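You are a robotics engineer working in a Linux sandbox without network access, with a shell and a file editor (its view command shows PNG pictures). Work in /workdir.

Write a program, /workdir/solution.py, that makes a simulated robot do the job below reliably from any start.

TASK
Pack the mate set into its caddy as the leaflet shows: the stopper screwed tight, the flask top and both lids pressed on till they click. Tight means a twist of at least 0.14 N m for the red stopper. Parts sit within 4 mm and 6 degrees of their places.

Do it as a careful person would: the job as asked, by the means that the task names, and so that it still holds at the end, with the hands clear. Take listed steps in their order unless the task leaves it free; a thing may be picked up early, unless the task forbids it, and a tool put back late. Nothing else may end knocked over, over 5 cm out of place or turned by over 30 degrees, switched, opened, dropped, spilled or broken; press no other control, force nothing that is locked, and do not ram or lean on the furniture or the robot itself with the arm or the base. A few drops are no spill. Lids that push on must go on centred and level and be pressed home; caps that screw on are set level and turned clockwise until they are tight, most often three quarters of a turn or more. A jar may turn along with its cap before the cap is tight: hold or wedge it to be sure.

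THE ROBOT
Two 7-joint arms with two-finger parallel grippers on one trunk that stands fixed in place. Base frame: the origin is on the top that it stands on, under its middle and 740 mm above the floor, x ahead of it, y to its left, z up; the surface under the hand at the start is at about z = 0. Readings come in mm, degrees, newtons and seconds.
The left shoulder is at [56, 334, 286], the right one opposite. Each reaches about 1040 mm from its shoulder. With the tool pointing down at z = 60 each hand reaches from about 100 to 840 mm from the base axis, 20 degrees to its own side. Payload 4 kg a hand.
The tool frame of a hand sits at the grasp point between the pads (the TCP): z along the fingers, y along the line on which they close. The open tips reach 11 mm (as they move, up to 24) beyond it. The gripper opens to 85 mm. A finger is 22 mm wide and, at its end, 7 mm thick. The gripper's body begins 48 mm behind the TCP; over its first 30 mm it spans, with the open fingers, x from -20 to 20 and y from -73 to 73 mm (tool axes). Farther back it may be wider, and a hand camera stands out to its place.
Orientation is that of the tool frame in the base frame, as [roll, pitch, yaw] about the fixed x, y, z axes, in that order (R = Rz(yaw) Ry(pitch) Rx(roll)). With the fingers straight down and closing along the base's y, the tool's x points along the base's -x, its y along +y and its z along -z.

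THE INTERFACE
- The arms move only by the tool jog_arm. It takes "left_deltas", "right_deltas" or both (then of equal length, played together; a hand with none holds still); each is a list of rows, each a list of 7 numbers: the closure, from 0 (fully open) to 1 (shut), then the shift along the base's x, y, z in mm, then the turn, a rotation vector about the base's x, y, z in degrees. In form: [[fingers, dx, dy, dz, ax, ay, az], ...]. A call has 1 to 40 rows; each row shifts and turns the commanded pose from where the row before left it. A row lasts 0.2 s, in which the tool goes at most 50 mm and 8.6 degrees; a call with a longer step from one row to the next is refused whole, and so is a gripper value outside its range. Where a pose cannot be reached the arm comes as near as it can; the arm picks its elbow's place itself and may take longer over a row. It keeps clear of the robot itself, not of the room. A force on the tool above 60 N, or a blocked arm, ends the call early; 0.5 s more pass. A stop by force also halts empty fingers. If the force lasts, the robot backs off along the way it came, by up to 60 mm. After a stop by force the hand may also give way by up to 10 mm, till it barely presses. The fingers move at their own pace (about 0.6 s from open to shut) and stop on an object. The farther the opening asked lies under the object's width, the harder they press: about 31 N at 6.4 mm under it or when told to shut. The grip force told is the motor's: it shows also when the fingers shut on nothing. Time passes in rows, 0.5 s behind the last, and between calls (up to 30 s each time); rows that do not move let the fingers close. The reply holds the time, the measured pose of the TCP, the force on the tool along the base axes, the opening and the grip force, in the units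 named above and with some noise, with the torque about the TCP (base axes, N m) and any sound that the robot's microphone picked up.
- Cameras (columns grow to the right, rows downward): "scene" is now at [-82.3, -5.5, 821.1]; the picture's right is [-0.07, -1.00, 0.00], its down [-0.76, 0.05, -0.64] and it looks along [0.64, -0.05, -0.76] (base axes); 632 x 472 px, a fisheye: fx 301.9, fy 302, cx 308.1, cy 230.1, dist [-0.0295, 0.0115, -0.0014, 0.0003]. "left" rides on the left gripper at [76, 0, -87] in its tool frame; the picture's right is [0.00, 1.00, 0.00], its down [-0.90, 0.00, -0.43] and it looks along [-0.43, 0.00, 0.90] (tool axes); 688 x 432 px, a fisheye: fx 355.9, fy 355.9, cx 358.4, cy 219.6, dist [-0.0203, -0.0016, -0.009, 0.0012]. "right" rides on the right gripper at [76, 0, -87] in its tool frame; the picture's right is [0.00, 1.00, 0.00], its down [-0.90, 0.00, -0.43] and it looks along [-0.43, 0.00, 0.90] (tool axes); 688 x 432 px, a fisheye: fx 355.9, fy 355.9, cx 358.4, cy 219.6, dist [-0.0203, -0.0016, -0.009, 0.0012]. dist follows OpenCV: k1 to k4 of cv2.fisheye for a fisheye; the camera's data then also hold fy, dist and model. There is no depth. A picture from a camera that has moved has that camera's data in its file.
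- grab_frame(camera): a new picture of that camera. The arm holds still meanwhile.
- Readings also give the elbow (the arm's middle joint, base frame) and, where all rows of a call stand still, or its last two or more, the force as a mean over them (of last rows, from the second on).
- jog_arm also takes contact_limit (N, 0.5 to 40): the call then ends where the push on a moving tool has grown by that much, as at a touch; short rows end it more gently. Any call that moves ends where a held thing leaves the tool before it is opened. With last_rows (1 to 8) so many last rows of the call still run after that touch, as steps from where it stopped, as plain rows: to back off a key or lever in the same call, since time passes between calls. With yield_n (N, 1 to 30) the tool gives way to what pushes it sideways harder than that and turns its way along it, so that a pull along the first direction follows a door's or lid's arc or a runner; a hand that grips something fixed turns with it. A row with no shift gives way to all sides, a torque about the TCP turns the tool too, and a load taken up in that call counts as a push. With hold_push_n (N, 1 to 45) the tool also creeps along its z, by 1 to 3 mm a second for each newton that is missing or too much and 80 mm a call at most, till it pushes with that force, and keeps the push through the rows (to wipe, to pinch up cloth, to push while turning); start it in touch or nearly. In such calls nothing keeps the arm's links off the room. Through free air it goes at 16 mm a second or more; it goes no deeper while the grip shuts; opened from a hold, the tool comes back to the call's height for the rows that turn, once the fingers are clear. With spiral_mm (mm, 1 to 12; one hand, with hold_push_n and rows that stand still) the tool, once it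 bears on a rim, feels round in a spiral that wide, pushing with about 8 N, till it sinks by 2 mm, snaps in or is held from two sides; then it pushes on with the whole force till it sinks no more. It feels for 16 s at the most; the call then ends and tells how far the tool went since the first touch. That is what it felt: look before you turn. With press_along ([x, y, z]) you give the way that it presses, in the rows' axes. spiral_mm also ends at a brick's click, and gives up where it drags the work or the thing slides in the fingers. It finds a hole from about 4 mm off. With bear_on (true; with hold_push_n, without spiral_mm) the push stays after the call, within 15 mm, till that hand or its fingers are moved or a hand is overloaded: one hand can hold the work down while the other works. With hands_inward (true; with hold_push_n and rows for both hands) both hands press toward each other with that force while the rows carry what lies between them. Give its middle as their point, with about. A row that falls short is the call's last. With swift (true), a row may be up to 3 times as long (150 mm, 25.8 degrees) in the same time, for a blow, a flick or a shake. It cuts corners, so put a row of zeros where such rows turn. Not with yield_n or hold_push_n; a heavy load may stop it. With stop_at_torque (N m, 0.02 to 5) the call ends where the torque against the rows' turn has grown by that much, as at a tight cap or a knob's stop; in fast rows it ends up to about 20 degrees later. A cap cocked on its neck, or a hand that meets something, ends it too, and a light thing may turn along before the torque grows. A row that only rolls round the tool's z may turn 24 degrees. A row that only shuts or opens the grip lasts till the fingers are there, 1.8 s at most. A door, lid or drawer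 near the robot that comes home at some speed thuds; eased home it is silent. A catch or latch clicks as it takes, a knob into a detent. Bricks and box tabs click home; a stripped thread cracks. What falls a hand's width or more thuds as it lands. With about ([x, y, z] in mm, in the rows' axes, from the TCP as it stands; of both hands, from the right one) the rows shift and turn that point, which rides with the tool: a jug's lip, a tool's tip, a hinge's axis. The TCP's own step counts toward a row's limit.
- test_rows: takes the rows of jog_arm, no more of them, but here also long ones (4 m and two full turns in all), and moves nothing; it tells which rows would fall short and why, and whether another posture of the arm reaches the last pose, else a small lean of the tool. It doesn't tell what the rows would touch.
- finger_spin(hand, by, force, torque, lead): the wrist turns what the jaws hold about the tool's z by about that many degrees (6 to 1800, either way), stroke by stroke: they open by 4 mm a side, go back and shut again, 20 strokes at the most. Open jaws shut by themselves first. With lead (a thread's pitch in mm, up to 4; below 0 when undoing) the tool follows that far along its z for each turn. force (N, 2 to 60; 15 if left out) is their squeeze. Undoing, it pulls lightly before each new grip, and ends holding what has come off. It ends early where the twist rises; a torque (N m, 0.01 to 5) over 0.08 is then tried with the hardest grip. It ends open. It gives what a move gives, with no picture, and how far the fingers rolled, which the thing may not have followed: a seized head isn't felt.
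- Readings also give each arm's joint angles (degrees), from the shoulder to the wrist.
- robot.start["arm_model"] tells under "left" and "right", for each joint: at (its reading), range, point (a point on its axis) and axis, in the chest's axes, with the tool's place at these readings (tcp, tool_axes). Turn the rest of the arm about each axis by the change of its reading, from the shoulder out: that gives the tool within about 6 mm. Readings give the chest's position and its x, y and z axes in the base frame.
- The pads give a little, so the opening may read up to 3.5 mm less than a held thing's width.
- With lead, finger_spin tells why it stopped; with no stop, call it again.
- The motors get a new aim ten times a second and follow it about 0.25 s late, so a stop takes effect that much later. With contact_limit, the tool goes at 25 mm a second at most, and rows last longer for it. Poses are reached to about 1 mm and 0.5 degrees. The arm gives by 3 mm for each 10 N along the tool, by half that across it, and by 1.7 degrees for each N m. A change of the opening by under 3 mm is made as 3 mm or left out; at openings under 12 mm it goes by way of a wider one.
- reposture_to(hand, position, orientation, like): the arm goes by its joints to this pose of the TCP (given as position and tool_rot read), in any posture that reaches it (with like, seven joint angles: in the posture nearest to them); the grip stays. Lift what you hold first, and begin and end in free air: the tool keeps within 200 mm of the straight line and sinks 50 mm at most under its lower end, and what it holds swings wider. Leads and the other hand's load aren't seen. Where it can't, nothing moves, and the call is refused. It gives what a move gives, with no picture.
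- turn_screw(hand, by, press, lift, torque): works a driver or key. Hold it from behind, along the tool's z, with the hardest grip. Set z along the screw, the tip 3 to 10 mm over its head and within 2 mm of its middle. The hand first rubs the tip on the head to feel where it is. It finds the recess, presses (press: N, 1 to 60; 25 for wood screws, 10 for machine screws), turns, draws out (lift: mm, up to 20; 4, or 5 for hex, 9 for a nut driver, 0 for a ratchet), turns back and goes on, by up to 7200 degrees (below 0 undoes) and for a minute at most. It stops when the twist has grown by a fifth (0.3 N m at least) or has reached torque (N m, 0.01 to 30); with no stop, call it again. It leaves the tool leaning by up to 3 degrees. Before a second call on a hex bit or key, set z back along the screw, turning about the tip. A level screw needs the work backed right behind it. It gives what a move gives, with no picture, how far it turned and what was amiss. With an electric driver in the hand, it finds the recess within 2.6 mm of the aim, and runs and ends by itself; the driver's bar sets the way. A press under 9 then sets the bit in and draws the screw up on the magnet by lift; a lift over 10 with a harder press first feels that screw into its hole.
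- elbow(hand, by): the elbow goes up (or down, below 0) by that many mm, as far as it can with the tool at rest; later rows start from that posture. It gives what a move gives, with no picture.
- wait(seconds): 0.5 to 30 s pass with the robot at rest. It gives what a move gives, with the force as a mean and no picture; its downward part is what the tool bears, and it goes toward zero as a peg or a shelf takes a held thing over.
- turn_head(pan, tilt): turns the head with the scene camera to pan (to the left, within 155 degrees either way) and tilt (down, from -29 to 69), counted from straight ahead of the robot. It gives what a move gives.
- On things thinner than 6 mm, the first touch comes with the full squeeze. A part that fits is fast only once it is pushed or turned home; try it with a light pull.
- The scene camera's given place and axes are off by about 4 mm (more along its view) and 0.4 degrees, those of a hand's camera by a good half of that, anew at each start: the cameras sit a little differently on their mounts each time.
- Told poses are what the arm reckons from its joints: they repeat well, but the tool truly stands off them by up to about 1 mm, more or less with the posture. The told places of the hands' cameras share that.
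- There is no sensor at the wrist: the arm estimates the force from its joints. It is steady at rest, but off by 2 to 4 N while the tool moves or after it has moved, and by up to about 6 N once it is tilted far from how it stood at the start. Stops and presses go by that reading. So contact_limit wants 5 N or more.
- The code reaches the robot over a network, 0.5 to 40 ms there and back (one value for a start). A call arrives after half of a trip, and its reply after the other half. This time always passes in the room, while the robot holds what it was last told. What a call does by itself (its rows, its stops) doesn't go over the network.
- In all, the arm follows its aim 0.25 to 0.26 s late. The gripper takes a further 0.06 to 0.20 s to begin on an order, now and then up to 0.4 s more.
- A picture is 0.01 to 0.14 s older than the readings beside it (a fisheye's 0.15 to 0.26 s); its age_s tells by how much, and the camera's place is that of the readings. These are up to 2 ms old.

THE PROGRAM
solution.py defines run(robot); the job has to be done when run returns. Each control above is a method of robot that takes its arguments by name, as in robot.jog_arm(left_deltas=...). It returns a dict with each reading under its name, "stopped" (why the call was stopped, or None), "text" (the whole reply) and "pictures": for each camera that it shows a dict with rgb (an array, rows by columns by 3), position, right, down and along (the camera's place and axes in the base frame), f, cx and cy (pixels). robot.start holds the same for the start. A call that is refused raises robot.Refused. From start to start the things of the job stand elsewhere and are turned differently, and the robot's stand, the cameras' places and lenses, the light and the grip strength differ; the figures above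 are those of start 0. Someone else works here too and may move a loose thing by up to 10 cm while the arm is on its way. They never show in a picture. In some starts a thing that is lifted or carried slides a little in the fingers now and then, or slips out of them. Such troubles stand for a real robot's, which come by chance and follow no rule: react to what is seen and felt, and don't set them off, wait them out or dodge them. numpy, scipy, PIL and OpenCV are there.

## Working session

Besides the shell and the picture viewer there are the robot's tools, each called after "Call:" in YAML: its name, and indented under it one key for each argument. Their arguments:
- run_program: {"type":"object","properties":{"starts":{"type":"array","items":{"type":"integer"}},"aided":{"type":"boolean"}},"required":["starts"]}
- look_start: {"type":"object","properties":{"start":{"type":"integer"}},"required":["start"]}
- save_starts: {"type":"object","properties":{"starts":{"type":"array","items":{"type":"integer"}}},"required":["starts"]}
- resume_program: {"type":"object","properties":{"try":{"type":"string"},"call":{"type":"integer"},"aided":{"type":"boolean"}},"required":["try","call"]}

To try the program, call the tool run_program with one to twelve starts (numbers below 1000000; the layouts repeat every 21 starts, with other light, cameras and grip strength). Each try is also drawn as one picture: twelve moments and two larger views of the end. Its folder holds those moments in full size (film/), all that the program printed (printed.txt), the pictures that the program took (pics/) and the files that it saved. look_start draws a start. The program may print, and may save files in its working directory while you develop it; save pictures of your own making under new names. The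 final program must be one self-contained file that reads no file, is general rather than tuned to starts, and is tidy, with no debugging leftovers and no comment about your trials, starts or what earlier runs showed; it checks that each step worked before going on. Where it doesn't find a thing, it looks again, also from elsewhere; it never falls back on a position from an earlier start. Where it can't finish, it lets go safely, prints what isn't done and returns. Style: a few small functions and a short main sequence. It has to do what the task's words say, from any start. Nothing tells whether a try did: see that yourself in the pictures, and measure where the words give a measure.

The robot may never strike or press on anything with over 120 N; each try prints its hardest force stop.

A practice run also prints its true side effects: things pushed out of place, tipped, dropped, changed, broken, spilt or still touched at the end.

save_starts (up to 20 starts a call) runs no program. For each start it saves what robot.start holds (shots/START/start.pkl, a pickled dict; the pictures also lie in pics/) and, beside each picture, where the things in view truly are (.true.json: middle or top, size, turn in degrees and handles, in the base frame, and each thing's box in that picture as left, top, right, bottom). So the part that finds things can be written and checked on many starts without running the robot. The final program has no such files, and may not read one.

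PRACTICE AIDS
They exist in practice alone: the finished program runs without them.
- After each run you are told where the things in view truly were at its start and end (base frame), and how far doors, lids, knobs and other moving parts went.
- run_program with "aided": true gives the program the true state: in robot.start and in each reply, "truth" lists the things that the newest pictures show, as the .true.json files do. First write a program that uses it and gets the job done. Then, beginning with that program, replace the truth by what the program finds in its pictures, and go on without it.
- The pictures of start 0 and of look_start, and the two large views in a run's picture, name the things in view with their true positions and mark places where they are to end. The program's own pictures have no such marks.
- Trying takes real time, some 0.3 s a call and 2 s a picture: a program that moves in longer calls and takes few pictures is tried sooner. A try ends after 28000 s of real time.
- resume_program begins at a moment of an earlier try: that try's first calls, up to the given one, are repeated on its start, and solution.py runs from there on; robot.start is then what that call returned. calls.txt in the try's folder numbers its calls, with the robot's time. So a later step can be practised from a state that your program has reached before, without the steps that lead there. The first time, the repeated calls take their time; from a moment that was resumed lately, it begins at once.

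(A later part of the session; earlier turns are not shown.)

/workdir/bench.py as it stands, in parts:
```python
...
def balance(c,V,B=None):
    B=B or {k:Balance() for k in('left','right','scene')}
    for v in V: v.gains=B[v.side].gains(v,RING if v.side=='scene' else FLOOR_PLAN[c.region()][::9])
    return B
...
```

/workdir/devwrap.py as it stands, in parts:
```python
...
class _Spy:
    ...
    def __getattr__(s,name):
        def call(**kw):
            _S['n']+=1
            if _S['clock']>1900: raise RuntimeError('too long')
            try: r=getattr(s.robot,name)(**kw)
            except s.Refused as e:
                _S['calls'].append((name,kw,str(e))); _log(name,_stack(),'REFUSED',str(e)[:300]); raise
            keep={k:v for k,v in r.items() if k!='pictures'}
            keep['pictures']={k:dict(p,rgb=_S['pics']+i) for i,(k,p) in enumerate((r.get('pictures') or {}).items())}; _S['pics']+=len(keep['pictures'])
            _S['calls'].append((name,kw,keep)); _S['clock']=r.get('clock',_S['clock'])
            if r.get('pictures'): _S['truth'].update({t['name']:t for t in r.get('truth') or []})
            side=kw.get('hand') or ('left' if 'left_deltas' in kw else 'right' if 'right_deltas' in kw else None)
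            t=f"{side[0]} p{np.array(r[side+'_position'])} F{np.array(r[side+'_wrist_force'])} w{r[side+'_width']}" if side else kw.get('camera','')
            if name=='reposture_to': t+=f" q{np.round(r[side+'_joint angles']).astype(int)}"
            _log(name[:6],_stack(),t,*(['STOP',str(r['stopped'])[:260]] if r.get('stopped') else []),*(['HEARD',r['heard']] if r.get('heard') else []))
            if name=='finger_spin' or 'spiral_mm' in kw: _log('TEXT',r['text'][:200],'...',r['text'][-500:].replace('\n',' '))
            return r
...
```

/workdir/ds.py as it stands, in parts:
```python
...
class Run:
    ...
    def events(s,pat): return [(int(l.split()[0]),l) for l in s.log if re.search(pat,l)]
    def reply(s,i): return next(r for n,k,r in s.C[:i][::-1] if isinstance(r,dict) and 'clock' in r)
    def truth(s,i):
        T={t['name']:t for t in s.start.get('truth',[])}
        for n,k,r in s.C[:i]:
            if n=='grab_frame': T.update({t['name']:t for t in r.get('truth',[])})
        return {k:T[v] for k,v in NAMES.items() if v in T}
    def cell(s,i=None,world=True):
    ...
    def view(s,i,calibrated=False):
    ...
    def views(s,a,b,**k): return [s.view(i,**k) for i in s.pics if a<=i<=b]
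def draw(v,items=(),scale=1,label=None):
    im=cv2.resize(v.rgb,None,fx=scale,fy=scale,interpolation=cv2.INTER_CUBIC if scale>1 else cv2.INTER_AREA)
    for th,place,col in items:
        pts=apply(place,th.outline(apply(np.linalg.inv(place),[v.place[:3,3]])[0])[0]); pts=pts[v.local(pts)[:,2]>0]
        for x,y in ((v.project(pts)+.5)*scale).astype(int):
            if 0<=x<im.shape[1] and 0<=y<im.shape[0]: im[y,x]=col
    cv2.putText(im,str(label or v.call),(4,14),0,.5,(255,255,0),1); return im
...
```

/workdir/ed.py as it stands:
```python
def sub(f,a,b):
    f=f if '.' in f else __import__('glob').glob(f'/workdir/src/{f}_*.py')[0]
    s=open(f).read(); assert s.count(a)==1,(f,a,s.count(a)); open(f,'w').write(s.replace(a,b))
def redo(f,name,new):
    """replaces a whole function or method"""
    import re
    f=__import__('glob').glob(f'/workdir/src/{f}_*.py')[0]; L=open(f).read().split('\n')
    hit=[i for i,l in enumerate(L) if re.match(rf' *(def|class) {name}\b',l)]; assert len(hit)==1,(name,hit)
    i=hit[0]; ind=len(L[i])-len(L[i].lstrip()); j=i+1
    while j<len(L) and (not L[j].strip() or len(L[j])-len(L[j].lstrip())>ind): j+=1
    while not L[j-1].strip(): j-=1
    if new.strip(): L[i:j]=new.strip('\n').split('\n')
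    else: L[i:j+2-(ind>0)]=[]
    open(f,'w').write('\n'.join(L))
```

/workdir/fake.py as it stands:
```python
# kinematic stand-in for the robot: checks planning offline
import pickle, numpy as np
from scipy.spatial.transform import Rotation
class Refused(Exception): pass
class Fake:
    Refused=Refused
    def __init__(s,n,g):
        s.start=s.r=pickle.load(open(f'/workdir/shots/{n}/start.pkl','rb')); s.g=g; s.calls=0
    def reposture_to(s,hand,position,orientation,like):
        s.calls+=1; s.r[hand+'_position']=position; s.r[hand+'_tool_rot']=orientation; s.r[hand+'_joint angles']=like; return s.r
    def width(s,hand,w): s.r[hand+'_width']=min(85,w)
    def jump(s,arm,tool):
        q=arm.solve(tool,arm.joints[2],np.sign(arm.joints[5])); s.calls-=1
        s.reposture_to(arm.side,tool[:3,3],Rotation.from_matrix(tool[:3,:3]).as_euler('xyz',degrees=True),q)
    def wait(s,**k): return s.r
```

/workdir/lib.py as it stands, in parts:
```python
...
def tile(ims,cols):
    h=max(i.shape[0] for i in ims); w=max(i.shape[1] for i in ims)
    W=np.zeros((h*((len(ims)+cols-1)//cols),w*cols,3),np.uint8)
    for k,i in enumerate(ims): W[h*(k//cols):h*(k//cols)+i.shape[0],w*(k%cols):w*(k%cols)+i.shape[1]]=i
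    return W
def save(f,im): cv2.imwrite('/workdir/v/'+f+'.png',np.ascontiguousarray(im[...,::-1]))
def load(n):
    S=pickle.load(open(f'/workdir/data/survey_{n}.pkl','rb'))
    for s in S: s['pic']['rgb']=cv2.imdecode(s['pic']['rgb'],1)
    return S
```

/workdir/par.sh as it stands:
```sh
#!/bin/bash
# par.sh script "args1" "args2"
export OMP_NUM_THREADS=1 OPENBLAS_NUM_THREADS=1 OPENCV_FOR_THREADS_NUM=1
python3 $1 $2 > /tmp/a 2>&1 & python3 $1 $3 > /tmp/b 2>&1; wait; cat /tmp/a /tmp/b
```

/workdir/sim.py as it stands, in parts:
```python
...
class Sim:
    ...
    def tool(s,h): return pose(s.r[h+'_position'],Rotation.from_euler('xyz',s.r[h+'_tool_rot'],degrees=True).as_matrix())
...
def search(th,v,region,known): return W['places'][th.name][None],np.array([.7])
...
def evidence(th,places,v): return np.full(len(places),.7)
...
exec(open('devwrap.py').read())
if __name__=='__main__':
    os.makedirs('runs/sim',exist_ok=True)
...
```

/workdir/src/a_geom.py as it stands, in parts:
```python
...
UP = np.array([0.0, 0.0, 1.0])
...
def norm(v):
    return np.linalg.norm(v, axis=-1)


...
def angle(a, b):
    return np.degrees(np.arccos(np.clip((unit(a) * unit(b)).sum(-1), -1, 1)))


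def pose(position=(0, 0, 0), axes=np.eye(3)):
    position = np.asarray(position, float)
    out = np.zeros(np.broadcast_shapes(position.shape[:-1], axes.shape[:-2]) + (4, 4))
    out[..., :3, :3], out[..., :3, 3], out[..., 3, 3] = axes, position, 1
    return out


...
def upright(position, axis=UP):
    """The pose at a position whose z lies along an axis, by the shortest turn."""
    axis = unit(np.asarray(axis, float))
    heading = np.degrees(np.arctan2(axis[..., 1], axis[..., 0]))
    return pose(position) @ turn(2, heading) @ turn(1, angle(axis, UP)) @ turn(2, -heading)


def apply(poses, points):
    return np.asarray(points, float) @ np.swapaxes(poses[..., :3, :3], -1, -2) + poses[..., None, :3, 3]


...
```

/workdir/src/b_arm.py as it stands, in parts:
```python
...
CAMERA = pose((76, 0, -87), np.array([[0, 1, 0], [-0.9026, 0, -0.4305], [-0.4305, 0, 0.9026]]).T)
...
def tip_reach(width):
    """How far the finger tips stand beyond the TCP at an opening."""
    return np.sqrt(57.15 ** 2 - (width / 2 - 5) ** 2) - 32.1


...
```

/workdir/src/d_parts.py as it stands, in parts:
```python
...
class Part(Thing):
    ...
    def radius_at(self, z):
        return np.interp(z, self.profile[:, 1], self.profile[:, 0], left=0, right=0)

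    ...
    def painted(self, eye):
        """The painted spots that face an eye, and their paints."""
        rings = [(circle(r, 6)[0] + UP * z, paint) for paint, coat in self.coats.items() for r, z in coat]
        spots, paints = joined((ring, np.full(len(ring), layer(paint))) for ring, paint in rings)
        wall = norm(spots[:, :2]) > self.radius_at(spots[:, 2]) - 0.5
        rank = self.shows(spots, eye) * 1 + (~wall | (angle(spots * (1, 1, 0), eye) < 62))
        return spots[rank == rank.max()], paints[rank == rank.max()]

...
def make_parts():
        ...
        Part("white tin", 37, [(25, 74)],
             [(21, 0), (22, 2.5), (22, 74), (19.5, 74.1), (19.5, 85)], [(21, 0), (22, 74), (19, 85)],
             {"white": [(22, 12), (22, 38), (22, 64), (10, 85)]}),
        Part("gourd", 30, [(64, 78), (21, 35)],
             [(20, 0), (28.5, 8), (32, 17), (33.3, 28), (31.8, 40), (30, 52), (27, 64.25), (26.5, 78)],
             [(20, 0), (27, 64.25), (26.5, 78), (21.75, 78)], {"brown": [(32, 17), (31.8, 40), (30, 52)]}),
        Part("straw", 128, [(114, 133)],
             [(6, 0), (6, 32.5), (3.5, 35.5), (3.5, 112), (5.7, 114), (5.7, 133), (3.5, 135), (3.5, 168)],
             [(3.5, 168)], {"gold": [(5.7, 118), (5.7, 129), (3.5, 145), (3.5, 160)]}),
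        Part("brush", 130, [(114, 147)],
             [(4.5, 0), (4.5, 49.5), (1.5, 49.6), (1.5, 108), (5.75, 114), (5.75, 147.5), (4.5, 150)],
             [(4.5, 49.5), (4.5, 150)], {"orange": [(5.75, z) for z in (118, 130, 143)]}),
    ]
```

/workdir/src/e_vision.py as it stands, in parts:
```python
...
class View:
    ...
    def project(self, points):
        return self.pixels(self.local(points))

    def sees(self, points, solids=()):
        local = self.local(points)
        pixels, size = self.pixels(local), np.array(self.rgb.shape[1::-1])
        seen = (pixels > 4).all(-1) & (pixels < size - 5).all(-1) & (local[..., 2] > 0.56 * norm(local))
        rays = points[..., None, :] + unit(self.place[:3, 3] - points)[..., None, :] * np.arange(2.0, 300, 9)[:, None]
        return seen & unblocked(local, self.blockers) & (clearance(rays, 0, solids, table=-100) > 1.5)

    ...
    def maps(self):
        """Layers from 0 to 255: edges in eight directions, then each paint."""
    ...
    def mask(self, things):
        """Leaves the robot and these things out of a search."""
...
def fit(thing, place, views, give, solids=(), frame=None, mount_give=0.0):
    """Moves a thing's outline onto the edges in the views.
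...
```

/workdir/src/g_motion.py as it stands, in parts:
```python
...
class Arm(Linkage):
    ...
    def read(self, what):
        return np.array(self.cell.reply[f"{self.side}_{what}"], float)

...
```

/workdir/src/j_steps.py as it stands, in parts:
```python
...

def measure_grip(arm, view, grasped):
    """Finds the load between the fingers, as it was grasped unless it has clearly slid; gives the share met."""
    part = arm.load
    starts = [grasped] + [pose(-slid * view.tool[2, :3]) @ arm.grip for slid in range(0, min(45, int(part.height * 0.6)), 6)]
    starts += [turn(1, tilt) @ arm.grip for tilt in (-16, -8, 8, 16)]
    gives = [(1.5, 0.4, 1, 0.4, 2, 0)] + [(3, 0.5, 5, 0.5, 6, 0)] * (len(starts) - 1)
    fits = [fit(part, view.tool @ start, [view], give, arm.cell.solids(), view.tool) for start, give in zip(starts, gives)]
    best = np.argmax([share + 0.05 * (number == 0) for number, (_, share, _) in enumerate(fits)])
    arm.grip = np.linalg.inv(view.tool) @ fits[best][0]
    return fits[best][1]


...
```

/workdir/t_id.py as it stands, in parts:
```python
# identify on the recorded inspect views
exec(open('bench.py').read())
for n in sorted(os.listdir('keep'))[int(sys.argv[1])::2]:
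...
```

View /workdir/v/a.png

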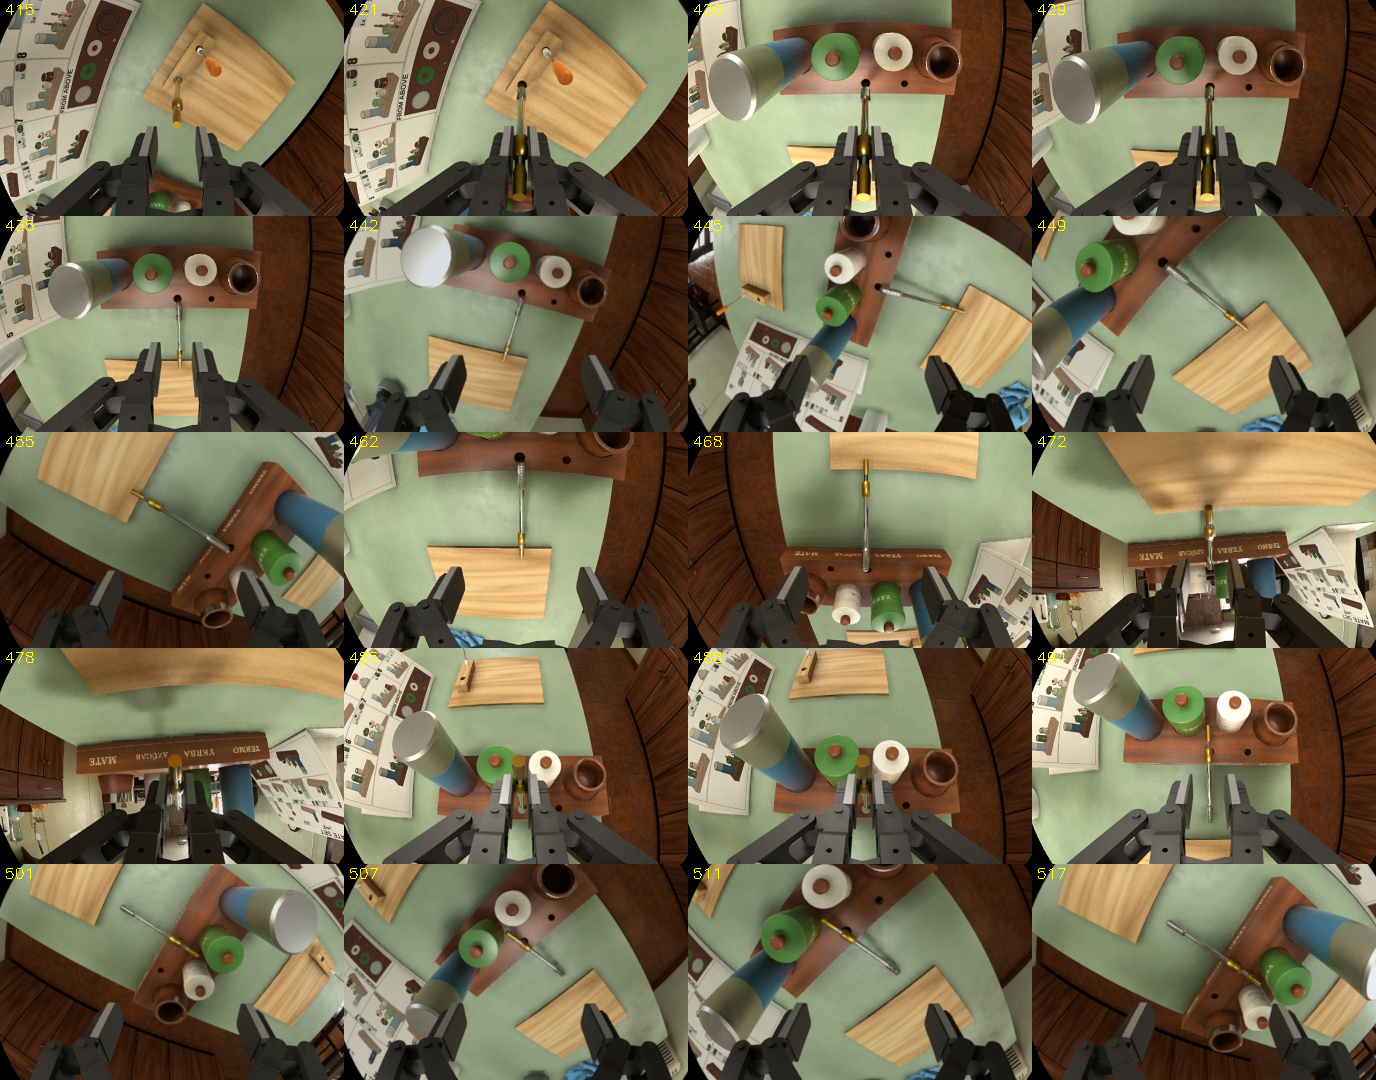

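```bash
cd /workdir; cat > t_slide.py <<'E'
exec(open('bench.py').read())
n=0
for name in sorted(os.listdir('keep')):
    R=Run(name); last=None
    for i,l in R.events(r' measure_grip '):
        m=re.search(r'measure_grip (.*) share ([\d.]+) grip (\[.*?\]) was (\[.*?\]) tilted ([\d.]+) (\[.*?\]) T(\d+) err(\[.*?\]) t(\d+)',l)
        if not m: continue
        part=m[1]; v=R.view(i); T=R.truth(i)[part]; c=apply(np.linalg.inv(v.tool),[T['centre']])[0]; n+=1
        if 'pick' in R.ctx[i]: last=c,i; 
        err=np.array(m[8][1:-1].split(),float)
        if norm(c-last[0])>2.5 or norm(err)>4.5 or abs(int(m[7])-int(m[9]))>3: print(name,i,part,R.ctx[i].split('>')[-2],'moved(tool)',c-last[0],'world',v.tool[:3,:3]@(c-last[0]),'err',err,'T',m[7],'t',m[9],'share',m[2],'w',R.reply(i)[v.side+'_width'],R.reply(last[1])[v.side+'_width'])
print(n)
E
python t_slide.py
```

```text
020_start0 219 stopper line_up moved(tool) [ 3.8 -1.1 -1.6] world [ 1.3 -1.5 -3.8] err [-1.7  3.3  1.3] T 1 t 1 share 0.69 w 35.3 35.6
020_start0 240 stopper set_down moved(tool) [ 3.5  0.1 -1.5] world [3.2 1.4 1.5] err [-0.5 -0.6 -2.9] T 90 t 88 share 0.67 w 35.3 35.6
020_start1 407 white lid pick moved(tool) [0. 0. 0.] world [0. 0. 0.] err [-0.2 -0.2 -1.3] T 4 t 0 share 0.85 w 15.7 15.7
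020_start15 150 flask line_up moved(tool) [2.1 1.1 1.3] world [-0.8 -0.8 -2.4] err [0.1 0.  0.6] T 0 t 0 share 0.94 w 57.2 57.2
020_start15 153 flask line_up moved(tool) [2.1 0.7 1.8] world [-0.6 -0.3 -2.7] err [-0.1 -0.5  1.1] T 0 t 0 share 0.97 w 57.2 57.2
025_start11 285 white tin line_up moved(tool) [-2.7 -0.5  0.3] world [ 1.5 -0.4  2.3] err [-0.9  0.2 -1.2] T 0 t 2 share 0.71 w 44.2 44.2
025_start12 140 stopper line_up moved(tool) [ 0.6  0.1 -0.1] world [-0.1 -0.1 -0.6] err [ 0.  -1.1 -1.3] T 5 t 0 share 0.75 w 35.6 35.6
025_start14 310 green lid line_up moved(tool) [-0.5  0.1  5.8] world [ 0.7 -0.2 -5.8] err [-1.  -0.2 -0.7] T 1 t 1 share 0.81 w 14.8 15.7
025_start14 313 green lid line_up moved(tool) [-1.2  0.   6.3] world [-0.   0.1 -6.4] err [-0.5 -0.4 -0.1] T 1 t 1 share 0.83 w 14.8 15.7
025_start16 136 stopper line_up moved(tool) [-0.2  0.4  5.5] world [ 0.  -0.4 -5.5] err [-1.1 -0.2 -1.8] T 1 t 1 share 0.76 w 34.9 35.3
025_start16 139 stopper line_up moved(tool) [-0.1 -0.1  5.6] world [-0.2  0.  -5.6] err [-0.9 -0.6 -1.6] T 1 t 0 share 0.79 w 34.9 35.3
025_start17 477 straw pick moved(tool) [0. 0. 0.] world [0. 0. 0.] err [-3.4  2.8  1.5] T 3 t 0 share 0.71 w 12.0 12.0
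025_start17 488 straw lower moved(tool) [-1.1 -0.7 -0.4] world [-0.9  1.   0.3] err [ -4.6   0.5 -17.7] T 2 t 2 share 0.80 w 12.0 12.0
025_start18 159 stopper lower moved(tool) [-1.1 -0.5  0.6] world [0.4 0.9 0.8] err [ -0.6   1.9 -15. ] T 2 t 5 share 0.71 w 35.1 35.1
025_start18 273 white tin line_up moved(tool) [ 2.1 -0.9  5.5] world [ 0.9 -0.8 -5.8] err [-0.9 -0.1  0.7] T 0 t 1 share 0.85 w 43.7 43.9
025_start18 276 white tin line_up moved(tool) [ 3.2 -0.4 11.2] world [  0.4  -0.8 -11.6] err [-0.4 -0.1  0.2] T 0 t 0 share 0.80 w 43.7 43.9
025_start8 219 white tin line_up moved(tool) [-0.2 -2.5 -0. ] world [ 2.5 -0.  -0.2] err [-1.3  0.   0.3] T 0 t 0 share 0.93 w 43.5 43.5
025_start8 395 gourd line_up moved(tool) [-4.9  1.1 10.4] world [ -2.3   1.8 -11.2] err [-0.6  0.4  3. ] T 2 t 1 share 0.89 w 51.1 51.7
025_start8 398 gourd line_up moved(tool) [-4.8  0.6 10.2] world [ -1.6   1.7 -11. ] err [-1.2  0.3  2.7] T 1 t 1 share 0.90 w 51.1 51.7
026_start10 265 white tin line_up moved(tool) [1.1 0.7 3.3] world [-0.2  0.8 -3.4] err [ 0.5 -0.2  1.9] T 1 t 1 share 0.79 w 43.5 43.5
026_start19 179 stopper line_up moved(tool) [-1.8 -2.4  0.2] world [-2.6 -0.3  1.5] err [ 0.  -2.6 -0.8] T 2 t 0 share 0.82 w 35.2 35.2
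026_start19 182 stopper line_up moved(tool) [-1.8 -2.9 -0.4] world [-3.   0.3  1.8] err [ 1.1 -1.3 -1.2] T 1 t 2 share 0.85 w 35.2 35.2
026_start19 484 straw line_up moved(tool) [ 0.8  0.6 -0.6] world [ 0.6 -0.9  0.6] err [-15.6   5.8   0.7] T 17 t 0 share 0.77 w 12.0 12.0
026_start21 377 green lid line_up moved(tool) [ 0.9 -2.3  1.8] world [ 2.  -1.1 -2. ] err [-1.5  0.6 -0.2] T 3 t 1 share 0.80 w 15.7 15.7
026_start21 380 green lid line_up moved(tool) [ 0.6 -2.5  0.8] world [ 2.2 -1.2 -1. ] err [-1.6  0.8 -1.3] T 3 t 2 share 0.81 w 15.7 15.7
026_start23 239 white tin line_up moved(tool) [ 1.4 -2.1 -0.5] world [-1.3  1.7  1.4] err [ 0.8 -0.8  1.6] T 0 t 0 share 0.71 w 43.9 43.9
026_start23 360 white lid line_up moved(tool) [ 0.1 -0.7 -0.3] world [0.6 0.4 0.3] err [ 0.3 -0.8 -0.5] T 5 t 1 share 0.71 w 15.7 15.7
026_start30 262 green tin line_up moved(tool) [0.3 0.7 4. ] world [ 0.6  1.5 -3.7] err [ 0.5 -0.4  0.3] T 0 t 0 share 0.83 w 51.6 52.0
026_start30 265 green tin line_up moved(tool) [0.4 0.6 4.8] world [ 0.9  1.6 -4.5] err [-0.  -0.8  1.1] T 0 t 0 share 0.84 w 51.6 52.0
026_start31 237 flask top line_up moved(tool) [-1.4 -0.4  3. ] world [-0.6 -0.6 -3.3] err [ 0.6 -0.3  0.9] T 0 t 0 share 0.83 w 57.3 57.3
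026_start31 240 flask top line_up moved(tool) [-1.2 -0.1  2.6] world [-0.3 -0.5 -2.8] err [ 0.3 -0.3  0.4] T 0 t 0 share 0.82 w 57.3 57.3
026_start34 426 straw line_up moved(tool) [-0.1 -0.4  0.1] world [-0.4  0.2 -0.1] err [ -3.  -3. -25.] T 1 t 0 share 0.75 w 12.0 12.0
026_start34 429 straw line_up moved(tool) [0.2 0.  0.7] world [ 0.1  0.1 -0.7] err [ -6.   -5.1 -25.5] T 2 t 1 share 0.76 w 12.0 12.0
026_start34 488 straw line_up moved(tool) [-0.9 -0.5 -0.2] world [-0.9 -0.1 -0.5] err [12.6 12.7  7.7] T 16 t 3 share 0.74 w 12.0 12.0
026_start40 107 flask line_up moved(tool) [ 6.8 -1.   2.6] world [-1.2 -0.7 -7.2] err [-0.2  0.6  0.3] T 1 t 1 share 0.93 w 57.1 57.1
026_start40 110 flask line_up moved(tool) [ 6.5 -0.4  2.6] world [-0.9 -0.1 -7. ] err [-0.6  0.1  0. ] T 0 t 1 share 0.93 w 57.1 57.1
026_start40 191 stopper line_up moved(tool) [ 0.4 -0.7 -0.2] world [-0.7  0.1 -0.4] err [  2.1  -6.4 -10.3] T 2 t 2 share 0.79 w 35.6 35.6
758
```

```bash
cd /workdir; cat > t_grip0.py <<'E'
exec(open('bench.py').read())
def cases(names=None):
    for name in names or sorted(os.listdir('keep')):
        R=Run(name); grasped=None
        for i,l in R.events(r' measure_grip '):
            m=re.search(r'measure_grip (.*) share ([\d.]+) grip (\[.*?\]) was (\[.*?\]) tilted ([\d.]+) (\[.*?\]) T(\d+) err(\[.*?\]) t(\d+)',l)
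            if not m: continue
            A=lambda s:np.array(s[1:-1].split(),float)
            n,k,r=R.C[i-1]; p=r['pictures'][k['camera']]; side=k['camera']
            tool=pose(R.reply(i)[side+'_position'],Rotation.from_matrix(np.c_[p['right'],p['down'],p['along']]).as_matrix()@CAMERA[:3,:3].T)
            foot=A(m[3]); mid=apply(np.linalg.inv(tool),[A(m[6])])[0]; grip=upright(foot,mid-foot); T=R.truth(i)[m[1]]
            true=apply(np.linalg.inv(tool),[T['centre']])[0]
            if 'pick' in R.ctx[i]: grasped=grip; first=true; was=upright(A(m[4]),(mid-foot)*(1,0,1)); off=mid-true
            yield dict(R=R,i=i,part=m[1],grasped=was if 'pick' in R.ctx[i] else grasped,old=grip,true=true,slid=true-first,off=off,side=side,pick='pick' in R.ctx[i],t=T['tilt'],width=R.reply(i)[side+'_width'])
PARTS={p.name:p for p in make_parts()}
if __name__=='__main__':
    want={'026_start34':[426,488],'026_start19':[484],'026_start40':[191],'025_start18':[159],'025_start17':[488]}; ims=[]
    for c in cases(list(want)):
        if c['i'] in want[c['R'].name]:
            v=c['R'].view(c['i']); p=PARTS[c['part']]
            g,s,_=fit(p,v.tool@c['grasped'],[v],(1.5,.4,1,.4,2,0),(),v.tool); print(c['R'].name,c['i'],s)
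            ims.append(np.hstack([draw(v,it,2)[140:,580:860] for it in ([(p,g,(0,255,0))],[(p,v.tool@c['old'],(255,0,255))])]))
    save('a',tile(ims,3))
E
python t_grip0.py
```

```text
026_start34 426 0.626796810328027
026_start34 488 0.5825405140548279
026_start19 484 0.570355268653248
026_start40 191 0.6469455184567368
025_start18 159 0.45253536707301545
025_start17 488 0.7302796084417023
```

View /workdir/v/a.png

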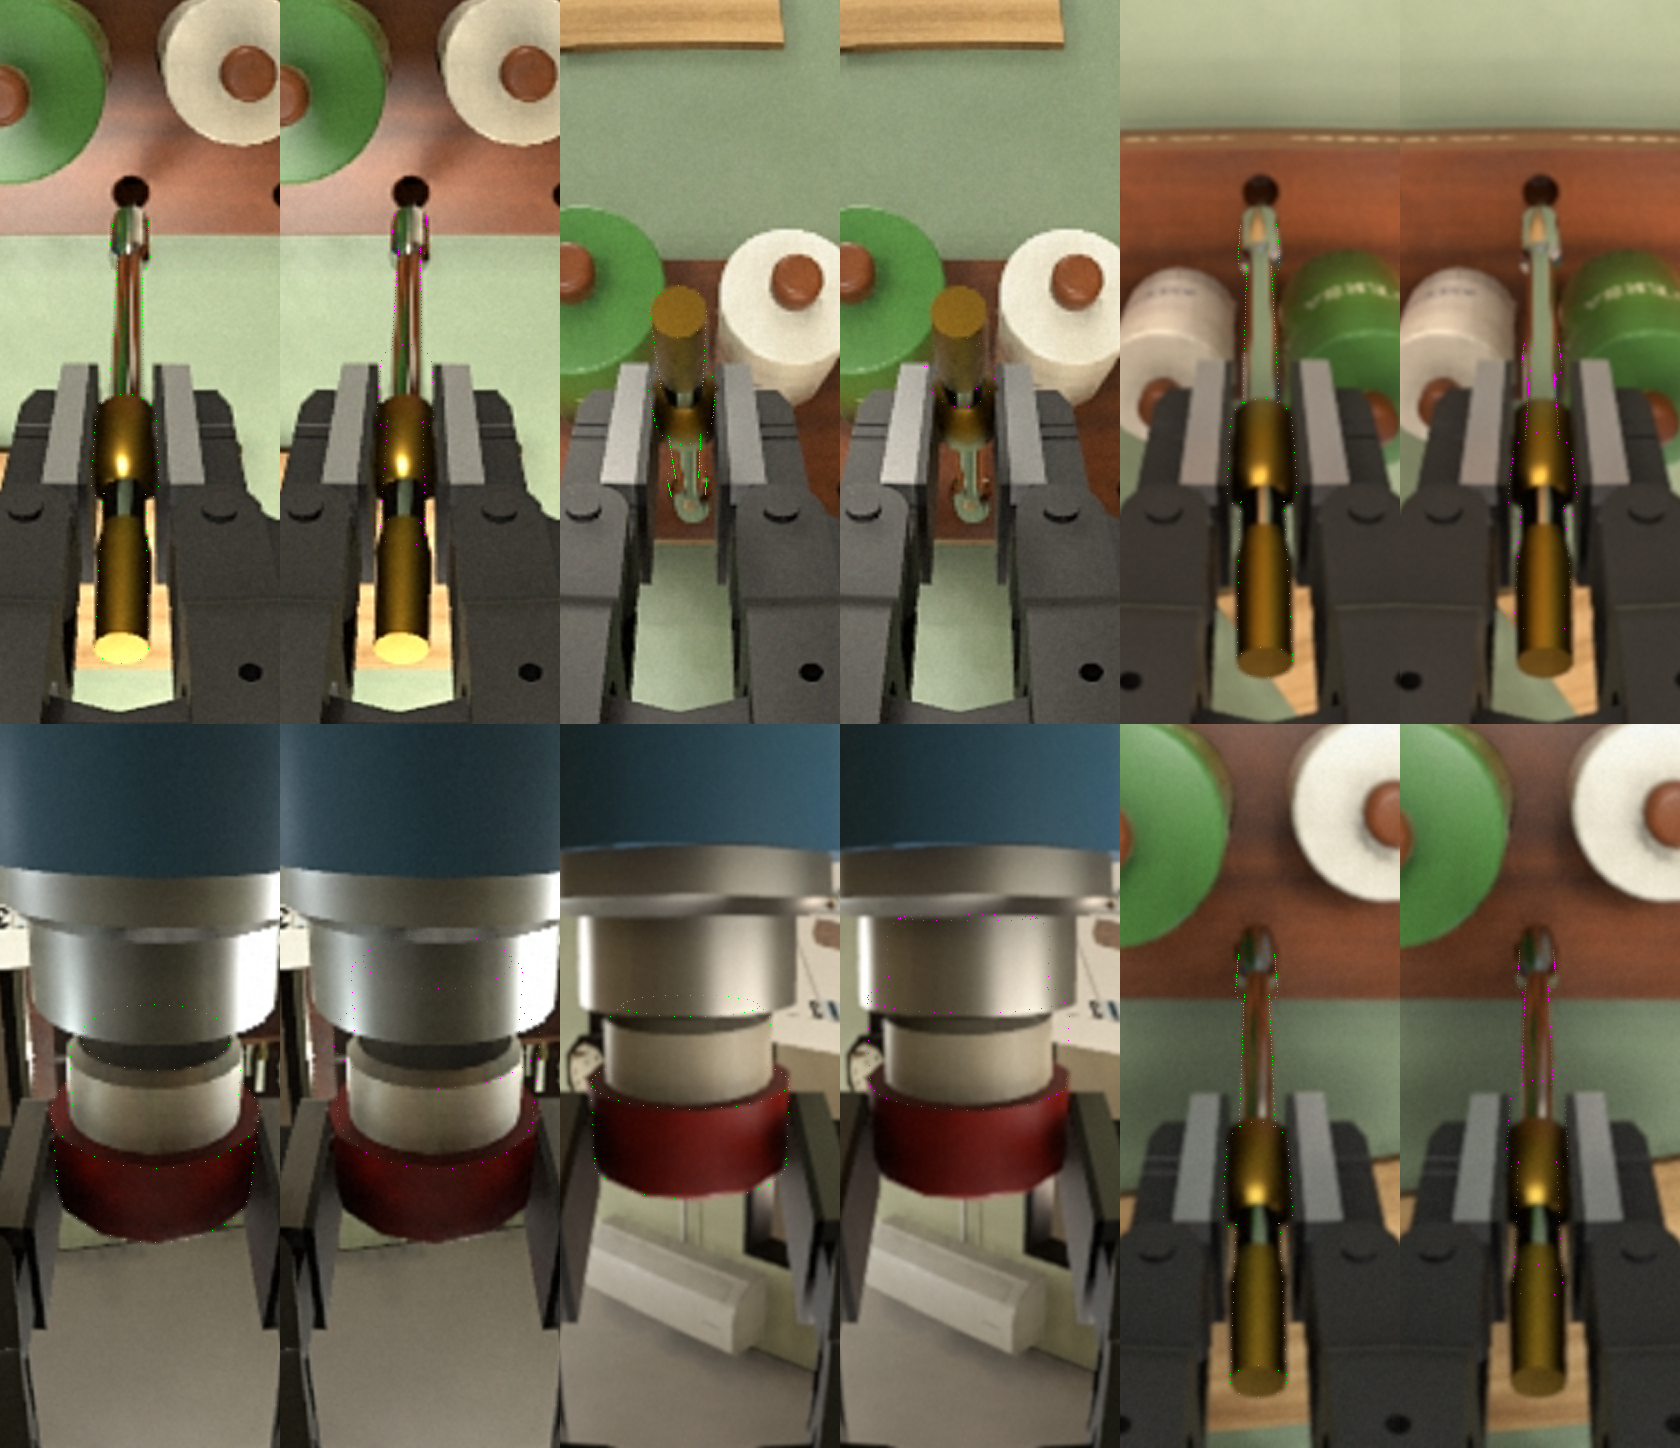

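```bash
cd /workdir; cat > t_grip1.py <<'E'
# caches the features of all hypotheses
exec(open('t_grip0.py').read().split('if __name__')[0])
k,n=int(sys.argv[1]),int(sys.argv[2]); out=[]; dice=np.random.default_rng(k)
def feats(c,v,p,prior):
    F=[]; v.mask([])
    down=-v.tool[2,:3]
    starts=[(0,prior,(1.5,.4,1,.4,2,0))]+[(s,pose(s*down)@prior,(2,.5,3,.5,3,0)) for s in (0,5,10,15,20,26) if s<p.height*.6]
    for s,st,give in starts:
        g,share,_=fit(p,v.tool@st,[v],give,(),v.tool); grip=np.linalg.inv(v.tool)@g
        eye=apply(np.linalg.inv(g),[v.place[:3,3]])[0]; spots,paints=p.painted(eye); w=apply(g,spots); seen=v.sees(w)
        px=np.clip((v.project(w)+.5).astype(int),0,np.array(v.rgb.shape[1::-1])-1); paint=v.maps[paints,px[:,1],px[:,0]]/255
        z=np.arange(0,p.height+.1,.5); line=apply(grip,np.outer(z,UP)); tip=tip_reach(c['width'])
        on=(np.abs(line[:,0])<11)&(np.abs(line[:,2]-tip+19)<19)
        F.append(dict(s=s,share=share,ev=evidence(p,g[None],[v])[0],paint=paint[seen].mean() if seen.any() else 0,nseen=seen.sum(),pall=paint.mean(),wide=2*p.radius_at(z[on]).max(initial=0),
            mid=apply(grip,[UP*p.height/2])[0],foot=grip[:3,3],moved=norm(apply(grip,[UP*p.height/2])[0]-apply(prior,[UP*p.height/2])[0]),tilt=angle(grip[:3,2],prior[:3,2])))
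    return F
for name in sorted(os.listdir('keep'))[k::n]:
    B={}
    for c in cases([name]):
        R=c['R']
        if not B:
            V=R.views(0,R.surveyed); cell=R.cell(); B=balance(cell,V)
        v=R.view(c['i']); balance(cell,[v],B); p=PARTS[c['part']]
        base=dict(name=name,i=c['i'],part=c['part'],want=c['true']+c['off'],slid=c['slid'],width=c['width'],pick=c['pick'],down=-v.tool[2,:3])
        out.append(dict(base,fake=0,F=feats(c,v,p,c['grasped'])))
        if not c['pick'] and dice.random()<.5:
            f=dice.uniform(3,min(18,p.height*.4)); out.append(dict(base,fake=f,F=feats(c,v,p,pose(f*v.tool[2,:3])@c['grasped'])))
pickle.dump(out,open(f'data/grip_{k}.pkl','wb')); print(len(out))
E
python - <<'E'
exec(open('/workdir/ed.py').read())
sub('d','[(3.5, 168)], {"gold"','[(6, 0), (5.7, 114), (5.7, 133), (3.5, 168)], {"gold"')
E
time ./par.sh t_grip1.py "0 2" "1 2"
```

```text
499
503
real	7m41.876s
user	14m38.266s
sys	0m10.053s
```

```bash
cd /workdir; cat > t_grip2.py <<'E'
import pickle,numpy as np,collections
np.set_printoptions(precision=1,suppress=True,linewidth=200)
C=sum((pickle.load(open(f'data/grip_{k}.pkl','rb')) for k in(0,1)),[])
def test(label,merit,show=False):
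    E=collections.defaultdict(list); bad=[]
    for c in C:
        m=[merit(f,j,c) for j,f in enumerate(c['F'])]; f=c['F'][int(np.argmax(m))]; e=f['mid']-c['want']; ax=e@c['down']; lat=np.linalg.norm(e-ax*c['down'])
        kind='fake' if c['fake'] else 'slid' if np.linalg.norm(c['slid'])>3 else 'still'
        E[kind].append((abs(ax),lat))
        if abs(ax)>4.5 or lat>3.2: bad.append(f"  {c['name']} {c['i']} {c['part']} {kind} {c['fake']:.0f} ax {ax:.1f} lat {lat:.1f} | "+' '.join(f"{g['share']:.2f}/{g['ev']:.2f}/{(g['mid']-c['want'])@c['down']:.0f}" for g in c['F']))
    print(label,' '.join(f"{k}: n{len(v)} ax>4.5 {(np.array(v)[:,0]>4.5).sum()} lat>3.2 {(np.array(v)[:,1]>3.2).sum()} mean {np.mean(v,0).round(2).tolist()};" for k,v in E.items()))
    if show: print('\n'.join(bad))
ok=lambda f,c: f['wide']>c['width']-2.5
test('old',lambda f,j,c:f['share']+.05*(j==0))
test('wide',lambda f,j,c:f['share']+.05*(j==0)-(j>0 and not ok(f,c)))
for a in(.5,1,2):
  for b in (0,.004,.008):
    test(f'ev{a} {b}',lambda f,j,c:f['share']+a*f['ev']+.05*(j==0)-b*f['moved']-(j>0 and not ok(f,c)))
test('paint',lambda f,j,c:f['share']+.3*f['pall']+.05*(j==0)-.004*f['moved']-(j>0 and not ok(f,c)))
test('prod',lambda f,j,c:f['share']*f['ev']*(1+.1*(j==0))/(1+.008*f['moved'])-(j>0 and not ok(f,c)),True)
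E
python t_grip2.py
```

```text
old still: n739 ax>4.5 2 lat>3.2 1 mean [0.42, 0.58]; fake: n244 ax>4.5 5 lat>3.2 0 mean [0.83, 0.9]; slid: n19 ax>4.5 0 lat>3.2 0 mean [1.19, 1.23];
wide still: n739 ax>4.5 1 lat>3.2 1 mean [0.4, 0.58]; fake: n244 ax>4.5 5 lat>3.2 0 mean [0.83, 0.9]; slid: n19 ax>4.5 0 lat>3.2 0 mean [1.19, 1.23];
ev0.5 0 still: n739 ax>4.5 2 lat>3.2 1 mean [0.42, 0.58]; fake: n244 ax>4.5 5 lat>3.2 0 mean [0.86, 0.89]; slid: n19 ax>4.5 0 lat>3.2 0 mean [1.2, 1.23];
ev0.5 0.004 still: n739 ax>4.5 0 lat>3.2 1 mean [0.37, 0.58]; fake: n244 ax>4.5 7 lat>3.2 0 mean [0.82, 0.92]; slid: n19 ax>4.5 0 lat>3.2 0 mean [1.2, 1.23];
ev0.5 0.008 still: n739 ax>4.5 0 lat>3.2 1 mean [0.37, 0.58]; fake: n244 ax>4.5 16 lat>3.2 0 mean [1.18, 0.92]; slid: n19 ax>4.5 0 lat>3.2 0 mean [1.2, 1.22];
ev1 0 still: n739 ax>4.5 2 lat>3.2 1 mean [0.42, 0.58]; fake: n244 ax>4.5 4 lat>3.2 0 mean [0.81, 0.9]; slid: n19 ax>4.5 0 lat>3.2 0 mean [1.2, 1.23];
ev1 0.004 still: n739 ax>4.5 1 lat>3.2 1 mean [0.39, 0.58]; fake: n244 ax>4.5 8 lat>3.2 0 mean [0.87, 0.92]; slid: n19 ax>4.5 0 lat>3.2 0 mean [1.2, 1.23];
ev1 0.008 still: n739 ax>4.5 1 lat>3.2 1 mean [0.38, 0.58]; fake: n244 ax>4.5 16 lat>3.2 0 mean [1.12, 0.92]; slid: n19 ax>4.5 0 lat>3.2 0 mean [1.2, 1.22];
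ev2 0 still: n739 ax>4.5 5 lat>3.2 1 mean [0.47, 0.59]; fake: n244 ax>4.5 7 lat>3.2 0 mean [0.88, 0.91]; slid: n19 ax>4.5 0 lat>3.2 0 mean [1.21, 1.21];
ev2 0.004 still: n739 ax>4.5 3 lat>3.2 1 mean [0.44, 0.59]; fake: n244 ax>4.5 11 lat>3.2 0 mean [0.96, 0.92]; slid: n19 ax>4.5 0 lat>3.2 0 mean [1.21, 1.21];
ev2 0.008 still: n739 ax>4.5 3 lat>3.2 1 mean [0.43, 0.59]; fake: n244 ax>4.5 12 lat>3.2 0 mean [0.96, 0.93]; slid: n19 ax>4.5 0 lat>3.2 0 mean [1.21, 1.21];
paint still: n739 ax>4.5 0 lat>3.2 1 mean [0.37, 0.58]; fake: n244 ax>4.5 11 lat>3.2 0 mean [0.96, 0.92]; slid: n19 ax>4.5 0 lat>3.2 0 mean [1.21, 1.23];
prod still: n739 ax>4.5 3 lat>3.2 1 mean [0.43, 0.59]; fake: n244 ax>4.5 13 lat>3.2 0 mean [1.01, 0.92]; slid: n19 ax>4.5 0 lat>3.2 0 mean [1.21, 1.21];
  025_start16 416 straw fake 8 ax -7.4 lat 1.4 | 0.64/0.47/-7 0.66/0.48/-5 0.66/0.49/-3 0.65/0.41/1 0.61/0.35/6 0.56/0.34/13 0.54/0.33/20
  025_start18 484 straw fake 8 ax -4.7 lat 1.7 | 0.62/0.35/-8 0.63/0.34/-10 0.68/0.37/-5 0.71/0.35/0 0.61/0.29/6 0.60/0.32/11 0.57/0.29/19
  026_start10 520 straw fake 15 ax -5.5 lat 0.5 | 0.70/0.34/-15 0.68/0.34/-15 0.70/0.43/-10 0.74/0.46/-5 0.78/0.43/1 0.76/0.38/5 0.72/0.38/10
  026_start10 550 brush still 0 ax 15.3 lat 0.7 | 0.85/0.10/0 0.85/0.10/-0 0.76/0.10/3 0.71/0.10/9 0.60/0.35/15 0.54/0.36/18 0.31/0.29/27
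  026_start21 289 white tin fake 9 ax -9.6 lat 1.3 | 0.52/0.21/-10 0.52/0.21/-10 0.77/0.16/-1 0.78/0.16/-1 0.49/0.12/8 0.51/0.16/9 0.38/0.09/15
  026_start21 509 straw fake 14 ax -7.8 lat 2.3 | 0.64/0.38/-14 0.64/0.35/-15 0.73/0.40/-8 0.72/0.41/-5 0.75/0.39/-1 0.70/0.34/5 0.62/0.34/12
  026_start23 496 brush still 0 ax 15.0 lat 0.9 | 0.91/0.10/-0 0.91/0.10/-0 0.86/0.10/2 0.78/0.10/9 0.66/0.37/15 0.63/0.37/18 0.51/0.27/25
  026_start25 518 brush fake 5 ax -5.1 lat 1.0 | 0.79/0.40/-5 0.79/0.39/-4 0.81/0.39/0 0.83/0.39/2 0.77/0.35/10 0.70/0.30/15 0.63/0.28/21
  026_start31 484 straw fake 7 ax -6.2 lat 1.3 | 0.71/0.37/-6 0.72/0.37/-6 0.76/0.36/0 0.76/0.38/1 0.72/0.34/6 0.56/0.37/13 0.60/0.34/20
  026_start31 511 brush still 0 ax 8.5 lat 2.2 | 0.90/0.10/0 0.90/0.10/0 0.87/0.10/3 0.84/0.38/9 0.77/0.35/14 0.67/0.28/20 0.59/0.27/25
  025_start17 477 straw still 0 ax 2.1 lat 6.5 | 0.45/0.36/1 0.50/0.38/2 0.45/0.31/8 0.44/0.32/11 0.47/0.36/16 0.44/0.33/20 0.49/0.33/24
  025_start17 481 straw fake 5 ax -5.7 lat 0.9 | 0.64/0.41/-6 0.64/0.41/-6 0.71/0.42/-0 0.64/0.39/3 0.67/0.41/10 0.72/0.44/14 0.79/0.34/21
  025_start6 547 straw fake 6 ax -6.5 lat 0.3 | 0.76/0.41/-7 0.76/0.41/-6 0.79/0.43/-1 0.76/0.38/3 0.76/0.40/8 0.63/0.38/15 0.67/0.35/21
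  026_start24 510 brush fake 5 ax -4.6 lat 0.3 | 0.83/0.43/-5 0.82/0.43/-5 0.92/0.42/1 0.88/0.42/4 0.85/0.37/10 0.78/0.33/16 0.76/0.28/21
  026_start34 488 straw fake 12 ax -7.3 lat 1.6 | 0.50/0.27/-13 0.53/0.27/-12 0.61/0.29/-7 0.61/0.27/-1 0.67/0.27/2 0.56/0.26/6 0.48/0.26/14
  026_start40 480 straw fake 12 ax -6.6 lat 2.0 | 0.67/0.33/-12 0.68/0.38/-11 0.72/0.43/-7 0.77/0.40/-0 0.75/0.41/0 0.71/0.37/7 0.73/0.42/14
  026_start40 483 straw fake 13 ax -7.3 lat 2.1 | 0.67/0.37/-12 0.68/0.36/-12 0.75/0.42/-7 0.73/0.38/-3 0.78/0.40/0 0.75/0.36/6 0.72/0.40/13
```

```bash
cd /workdir; sed -i '/^test(/d; /^for a in/,/^    test/d' t_grip2.py; cat >> t_grip2.py <<'E'
for b in (0,.002,.003,.004,.006):
  for p0 in (.02,.04):
    test(f'{b} {p0}',lambda f,j,c:f['share']+p0*(j==0)-b*f['moved']-(j>0 and not ok(f,c)))
test('x',lambda f,j,c:f['share']+.1*f['pall']+.03*(j==0)-.003*f['moved']-(j>0 and not ok(f,c)))
test('x',lambda f,j,c:f['share']+.03*(j==0)-.003*f['moved']-(j>0 and not ok(f,c)),True)
import collections
S=collections.defaultdict(list)
for c in C:
    if not c['fake']: S[c['part']].append(max(f['share'] for f in c['F'][:4]))
for k,v in S.items(): print(k,np.round(np.percentile(v,[0,5,50]),2).tolist())
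E
python t_grip2.py
```

```text
0 0.02 still: n739 ax>4.5 3 lat>3.2 2 mean [0.46, 0.59]; fake: n244 ax>4.5 2 lat>3.2 0 mean [0.75, 0.89]; slid: n19 ax>4.5 0 lat>3.2 0 mean [1.18, 1.24];
0 0.04 still: n739 ax>4.5 1 lat>3.2 1 mean [0.4, 0.58]; fake: n244 ax>4.5 4 lat>3.2 0 mean [0.81, 0.9]; slid: n19 ax>4.5 0 lat>3.2 0 mean [1.19, 1.23];
0.002 0.02 still: n739 ax>4.5 1 lat>3.2 2 mean [0.42, 0.59]; fake: n244 ax>4.5 4 lat>3.2 0 mean [0.81, 0.9]; slid: n19 ax>4.5 0 lat>3.2 0 mean [1.2, 1.25];
0.002 0.04 still: n739 ax>4.5 1 lat>3.2 1 mean [0.4, 0.58]; fake: n244 ax>4.5 6 lat>3.2 0 mean [0.85, 0.9]; slid: n19 ax>4.5 0 lat>3.2 0 mean [1.21, 1.23];
0.003 0.02 still: n739 ax>4.5 1 lat>3.2 1 mean [0.41, 0.59]; fake: n244 ax>4.5 6 lat>3.2 0 mean [0.84, 0.9]; slid: n19 ax>4.5 0 lat>3.2 0 mean [1.2, 1.25];
0.003 0.04 still: n739 ax>4.5 1 lat>3.2 1 mean [0.4, 0.58]; fake: n244 ax>4.5 8 lat>3.2 0 mean [0.98, 0.9]; slid: n19 ax>4.5 0 lat>3.2 0 mean [1.21, 1.23];
0.004 0.02 still: n739 ax>4.5 1 lat>3.2 1 mean [0.41, 0.58]; fake: n244 ax>4.5 6 lat>3.2 0 mean [0.82, 0.9]; slid: n19 ax>4.5 0 lat>3.2 0 mean [1.2, 1.25];
0.004 0.04 still: n739 ax>4.5 1 lat>3.2 1 mean [0.4, 0.58]; fake: n244 ax>4.5 7 lat>3.2 0 mean [0.9, 0.9]; slid: n19 ax>4.5 0 lat>3.2 0 mean [1.21, 1.23];
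0.006 0.02 still: n739 ax>4.5 0 lat>3.2 1 mean [0.37, 0.58]; fake: n244 ax>4.5 8 lat>3.2 0 mean [0.92, 0.91]; slid: n19 ax>4.5 0 lat>3.2 0 mean [1.21, 1.24];
0.006 0.04 still: n739 ax>4.5 0 lat>3.2 1 mean [0.37, 0.58]; fake: n244 ax>4.5 10 lat>3.2 0 mean [1.02, 0.91]; slid: n19 ax>4.5 0 lat>3.2 0 mean [1.22, 1.23];
x still: n739 ax>4.5 0 lat>3.2 1 mean [0.37, 0.58]; fake: n244 ax>4.5 5 lat>3.2 0 mean [0.76, 0.9]; slid: n19 ax>4.5 0 lat>3.2 0 mean [1.2, 1.23];
x still: n739 ax>4.5 1 lat>3.2 1 mean [0.4, 0.58]; fake: n244 ax>4.5 6 lat>3.2 0 mean [0.85, 0.9]; slid: n19 ax>4.5 0 lat>3.2 0 mean [1.21, 1.23];
  025_start16 416 straw fake 8 ax -7.4 lat 1.4 | 0.64/0.47/-7 0.66/0.48/-5 0.66/0.49/-3 0.65/0.41/1 0.61/0.35/6 0.56/0.34/13 0.54/0.33/20
  026_start10 523 straw fake 18 ax -6.4 lat 1.7 | 0.66/0.38/-18 0.61/0.34/-18 0.67/0.38/-13 0.73/0.45/-6 0.72/0.47/-4 0.74/0.43/1 0.65/0.37/8
  026_start21 509 straw fake 14 ax -7.8 lat 2.3 | 0.64/0.38/-14 0.64/0.35/-15 0.73/0.40/-8 0.72/0.41/-5 0.75/0.39/-1 0.70/0.34/5 0.62/0.34/12
  026_start25 518 brush fake 5 ax -5.1 lat 1.0 | 0.79/0.40/-5 0.79/0.39/-4 0.81/0.39/0 0.83/0.39/2 0.77/0.35/10 0.70/0.30/15 0.63/0.28/21
  025_start17 477 straw still 0 ax 2.1 lat 6.5 | 0.45/0.36/1 0.50/0.38/2 0.45/0.31/8 0.44/0.32/11 0.47/0.36/16 0.44/0.33/20 0.49/0.33/24
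  025_start17 481 straw still 0 ax 23.6 lat 0.9 | 0.69/0.42/-0 0.72/0.42/-0 0.66/0.39/4 0.69/0.41/10 0.73/0.44/14 0.76/0.36/19 0.82/0.35/24
  025_start17 481 straw fake 5 ax 21.3 lat 1.6 | 0.64/0.41/-6 0.64/0.41/-6 0.71/0.42/-0 0.64/0.39/3 0.67/0.41/10 0.72/0.44/14 0.79/0.34/21
  025_start6 547 straw fake 6 ax -6.5 lat 0.3 | 0.76/0.41/-7 0.76/0.41/-6 0.79/0.43/-1 0.76/0.38/3 0.76/0.40/8 0.63/0.38/15 0.67/0.35/21
flask [0.76, 0.85, 0.93]
stopper [0.47, 0.66, 0.8]
flask top [0.76, 0.83, 0.93]
white tin [0.66, 0.68, 0.83]
green tin [0.7, 0.72, 0.81]
green lid [0.41, 0.76, 0.83]
white lid [0.75, 0.78, 0.84]
gourd [0.61, 0.66, 0.81]
straw [0.5, 0.66, 0.76]
brush [0.75, 0.77, 0.9]
```

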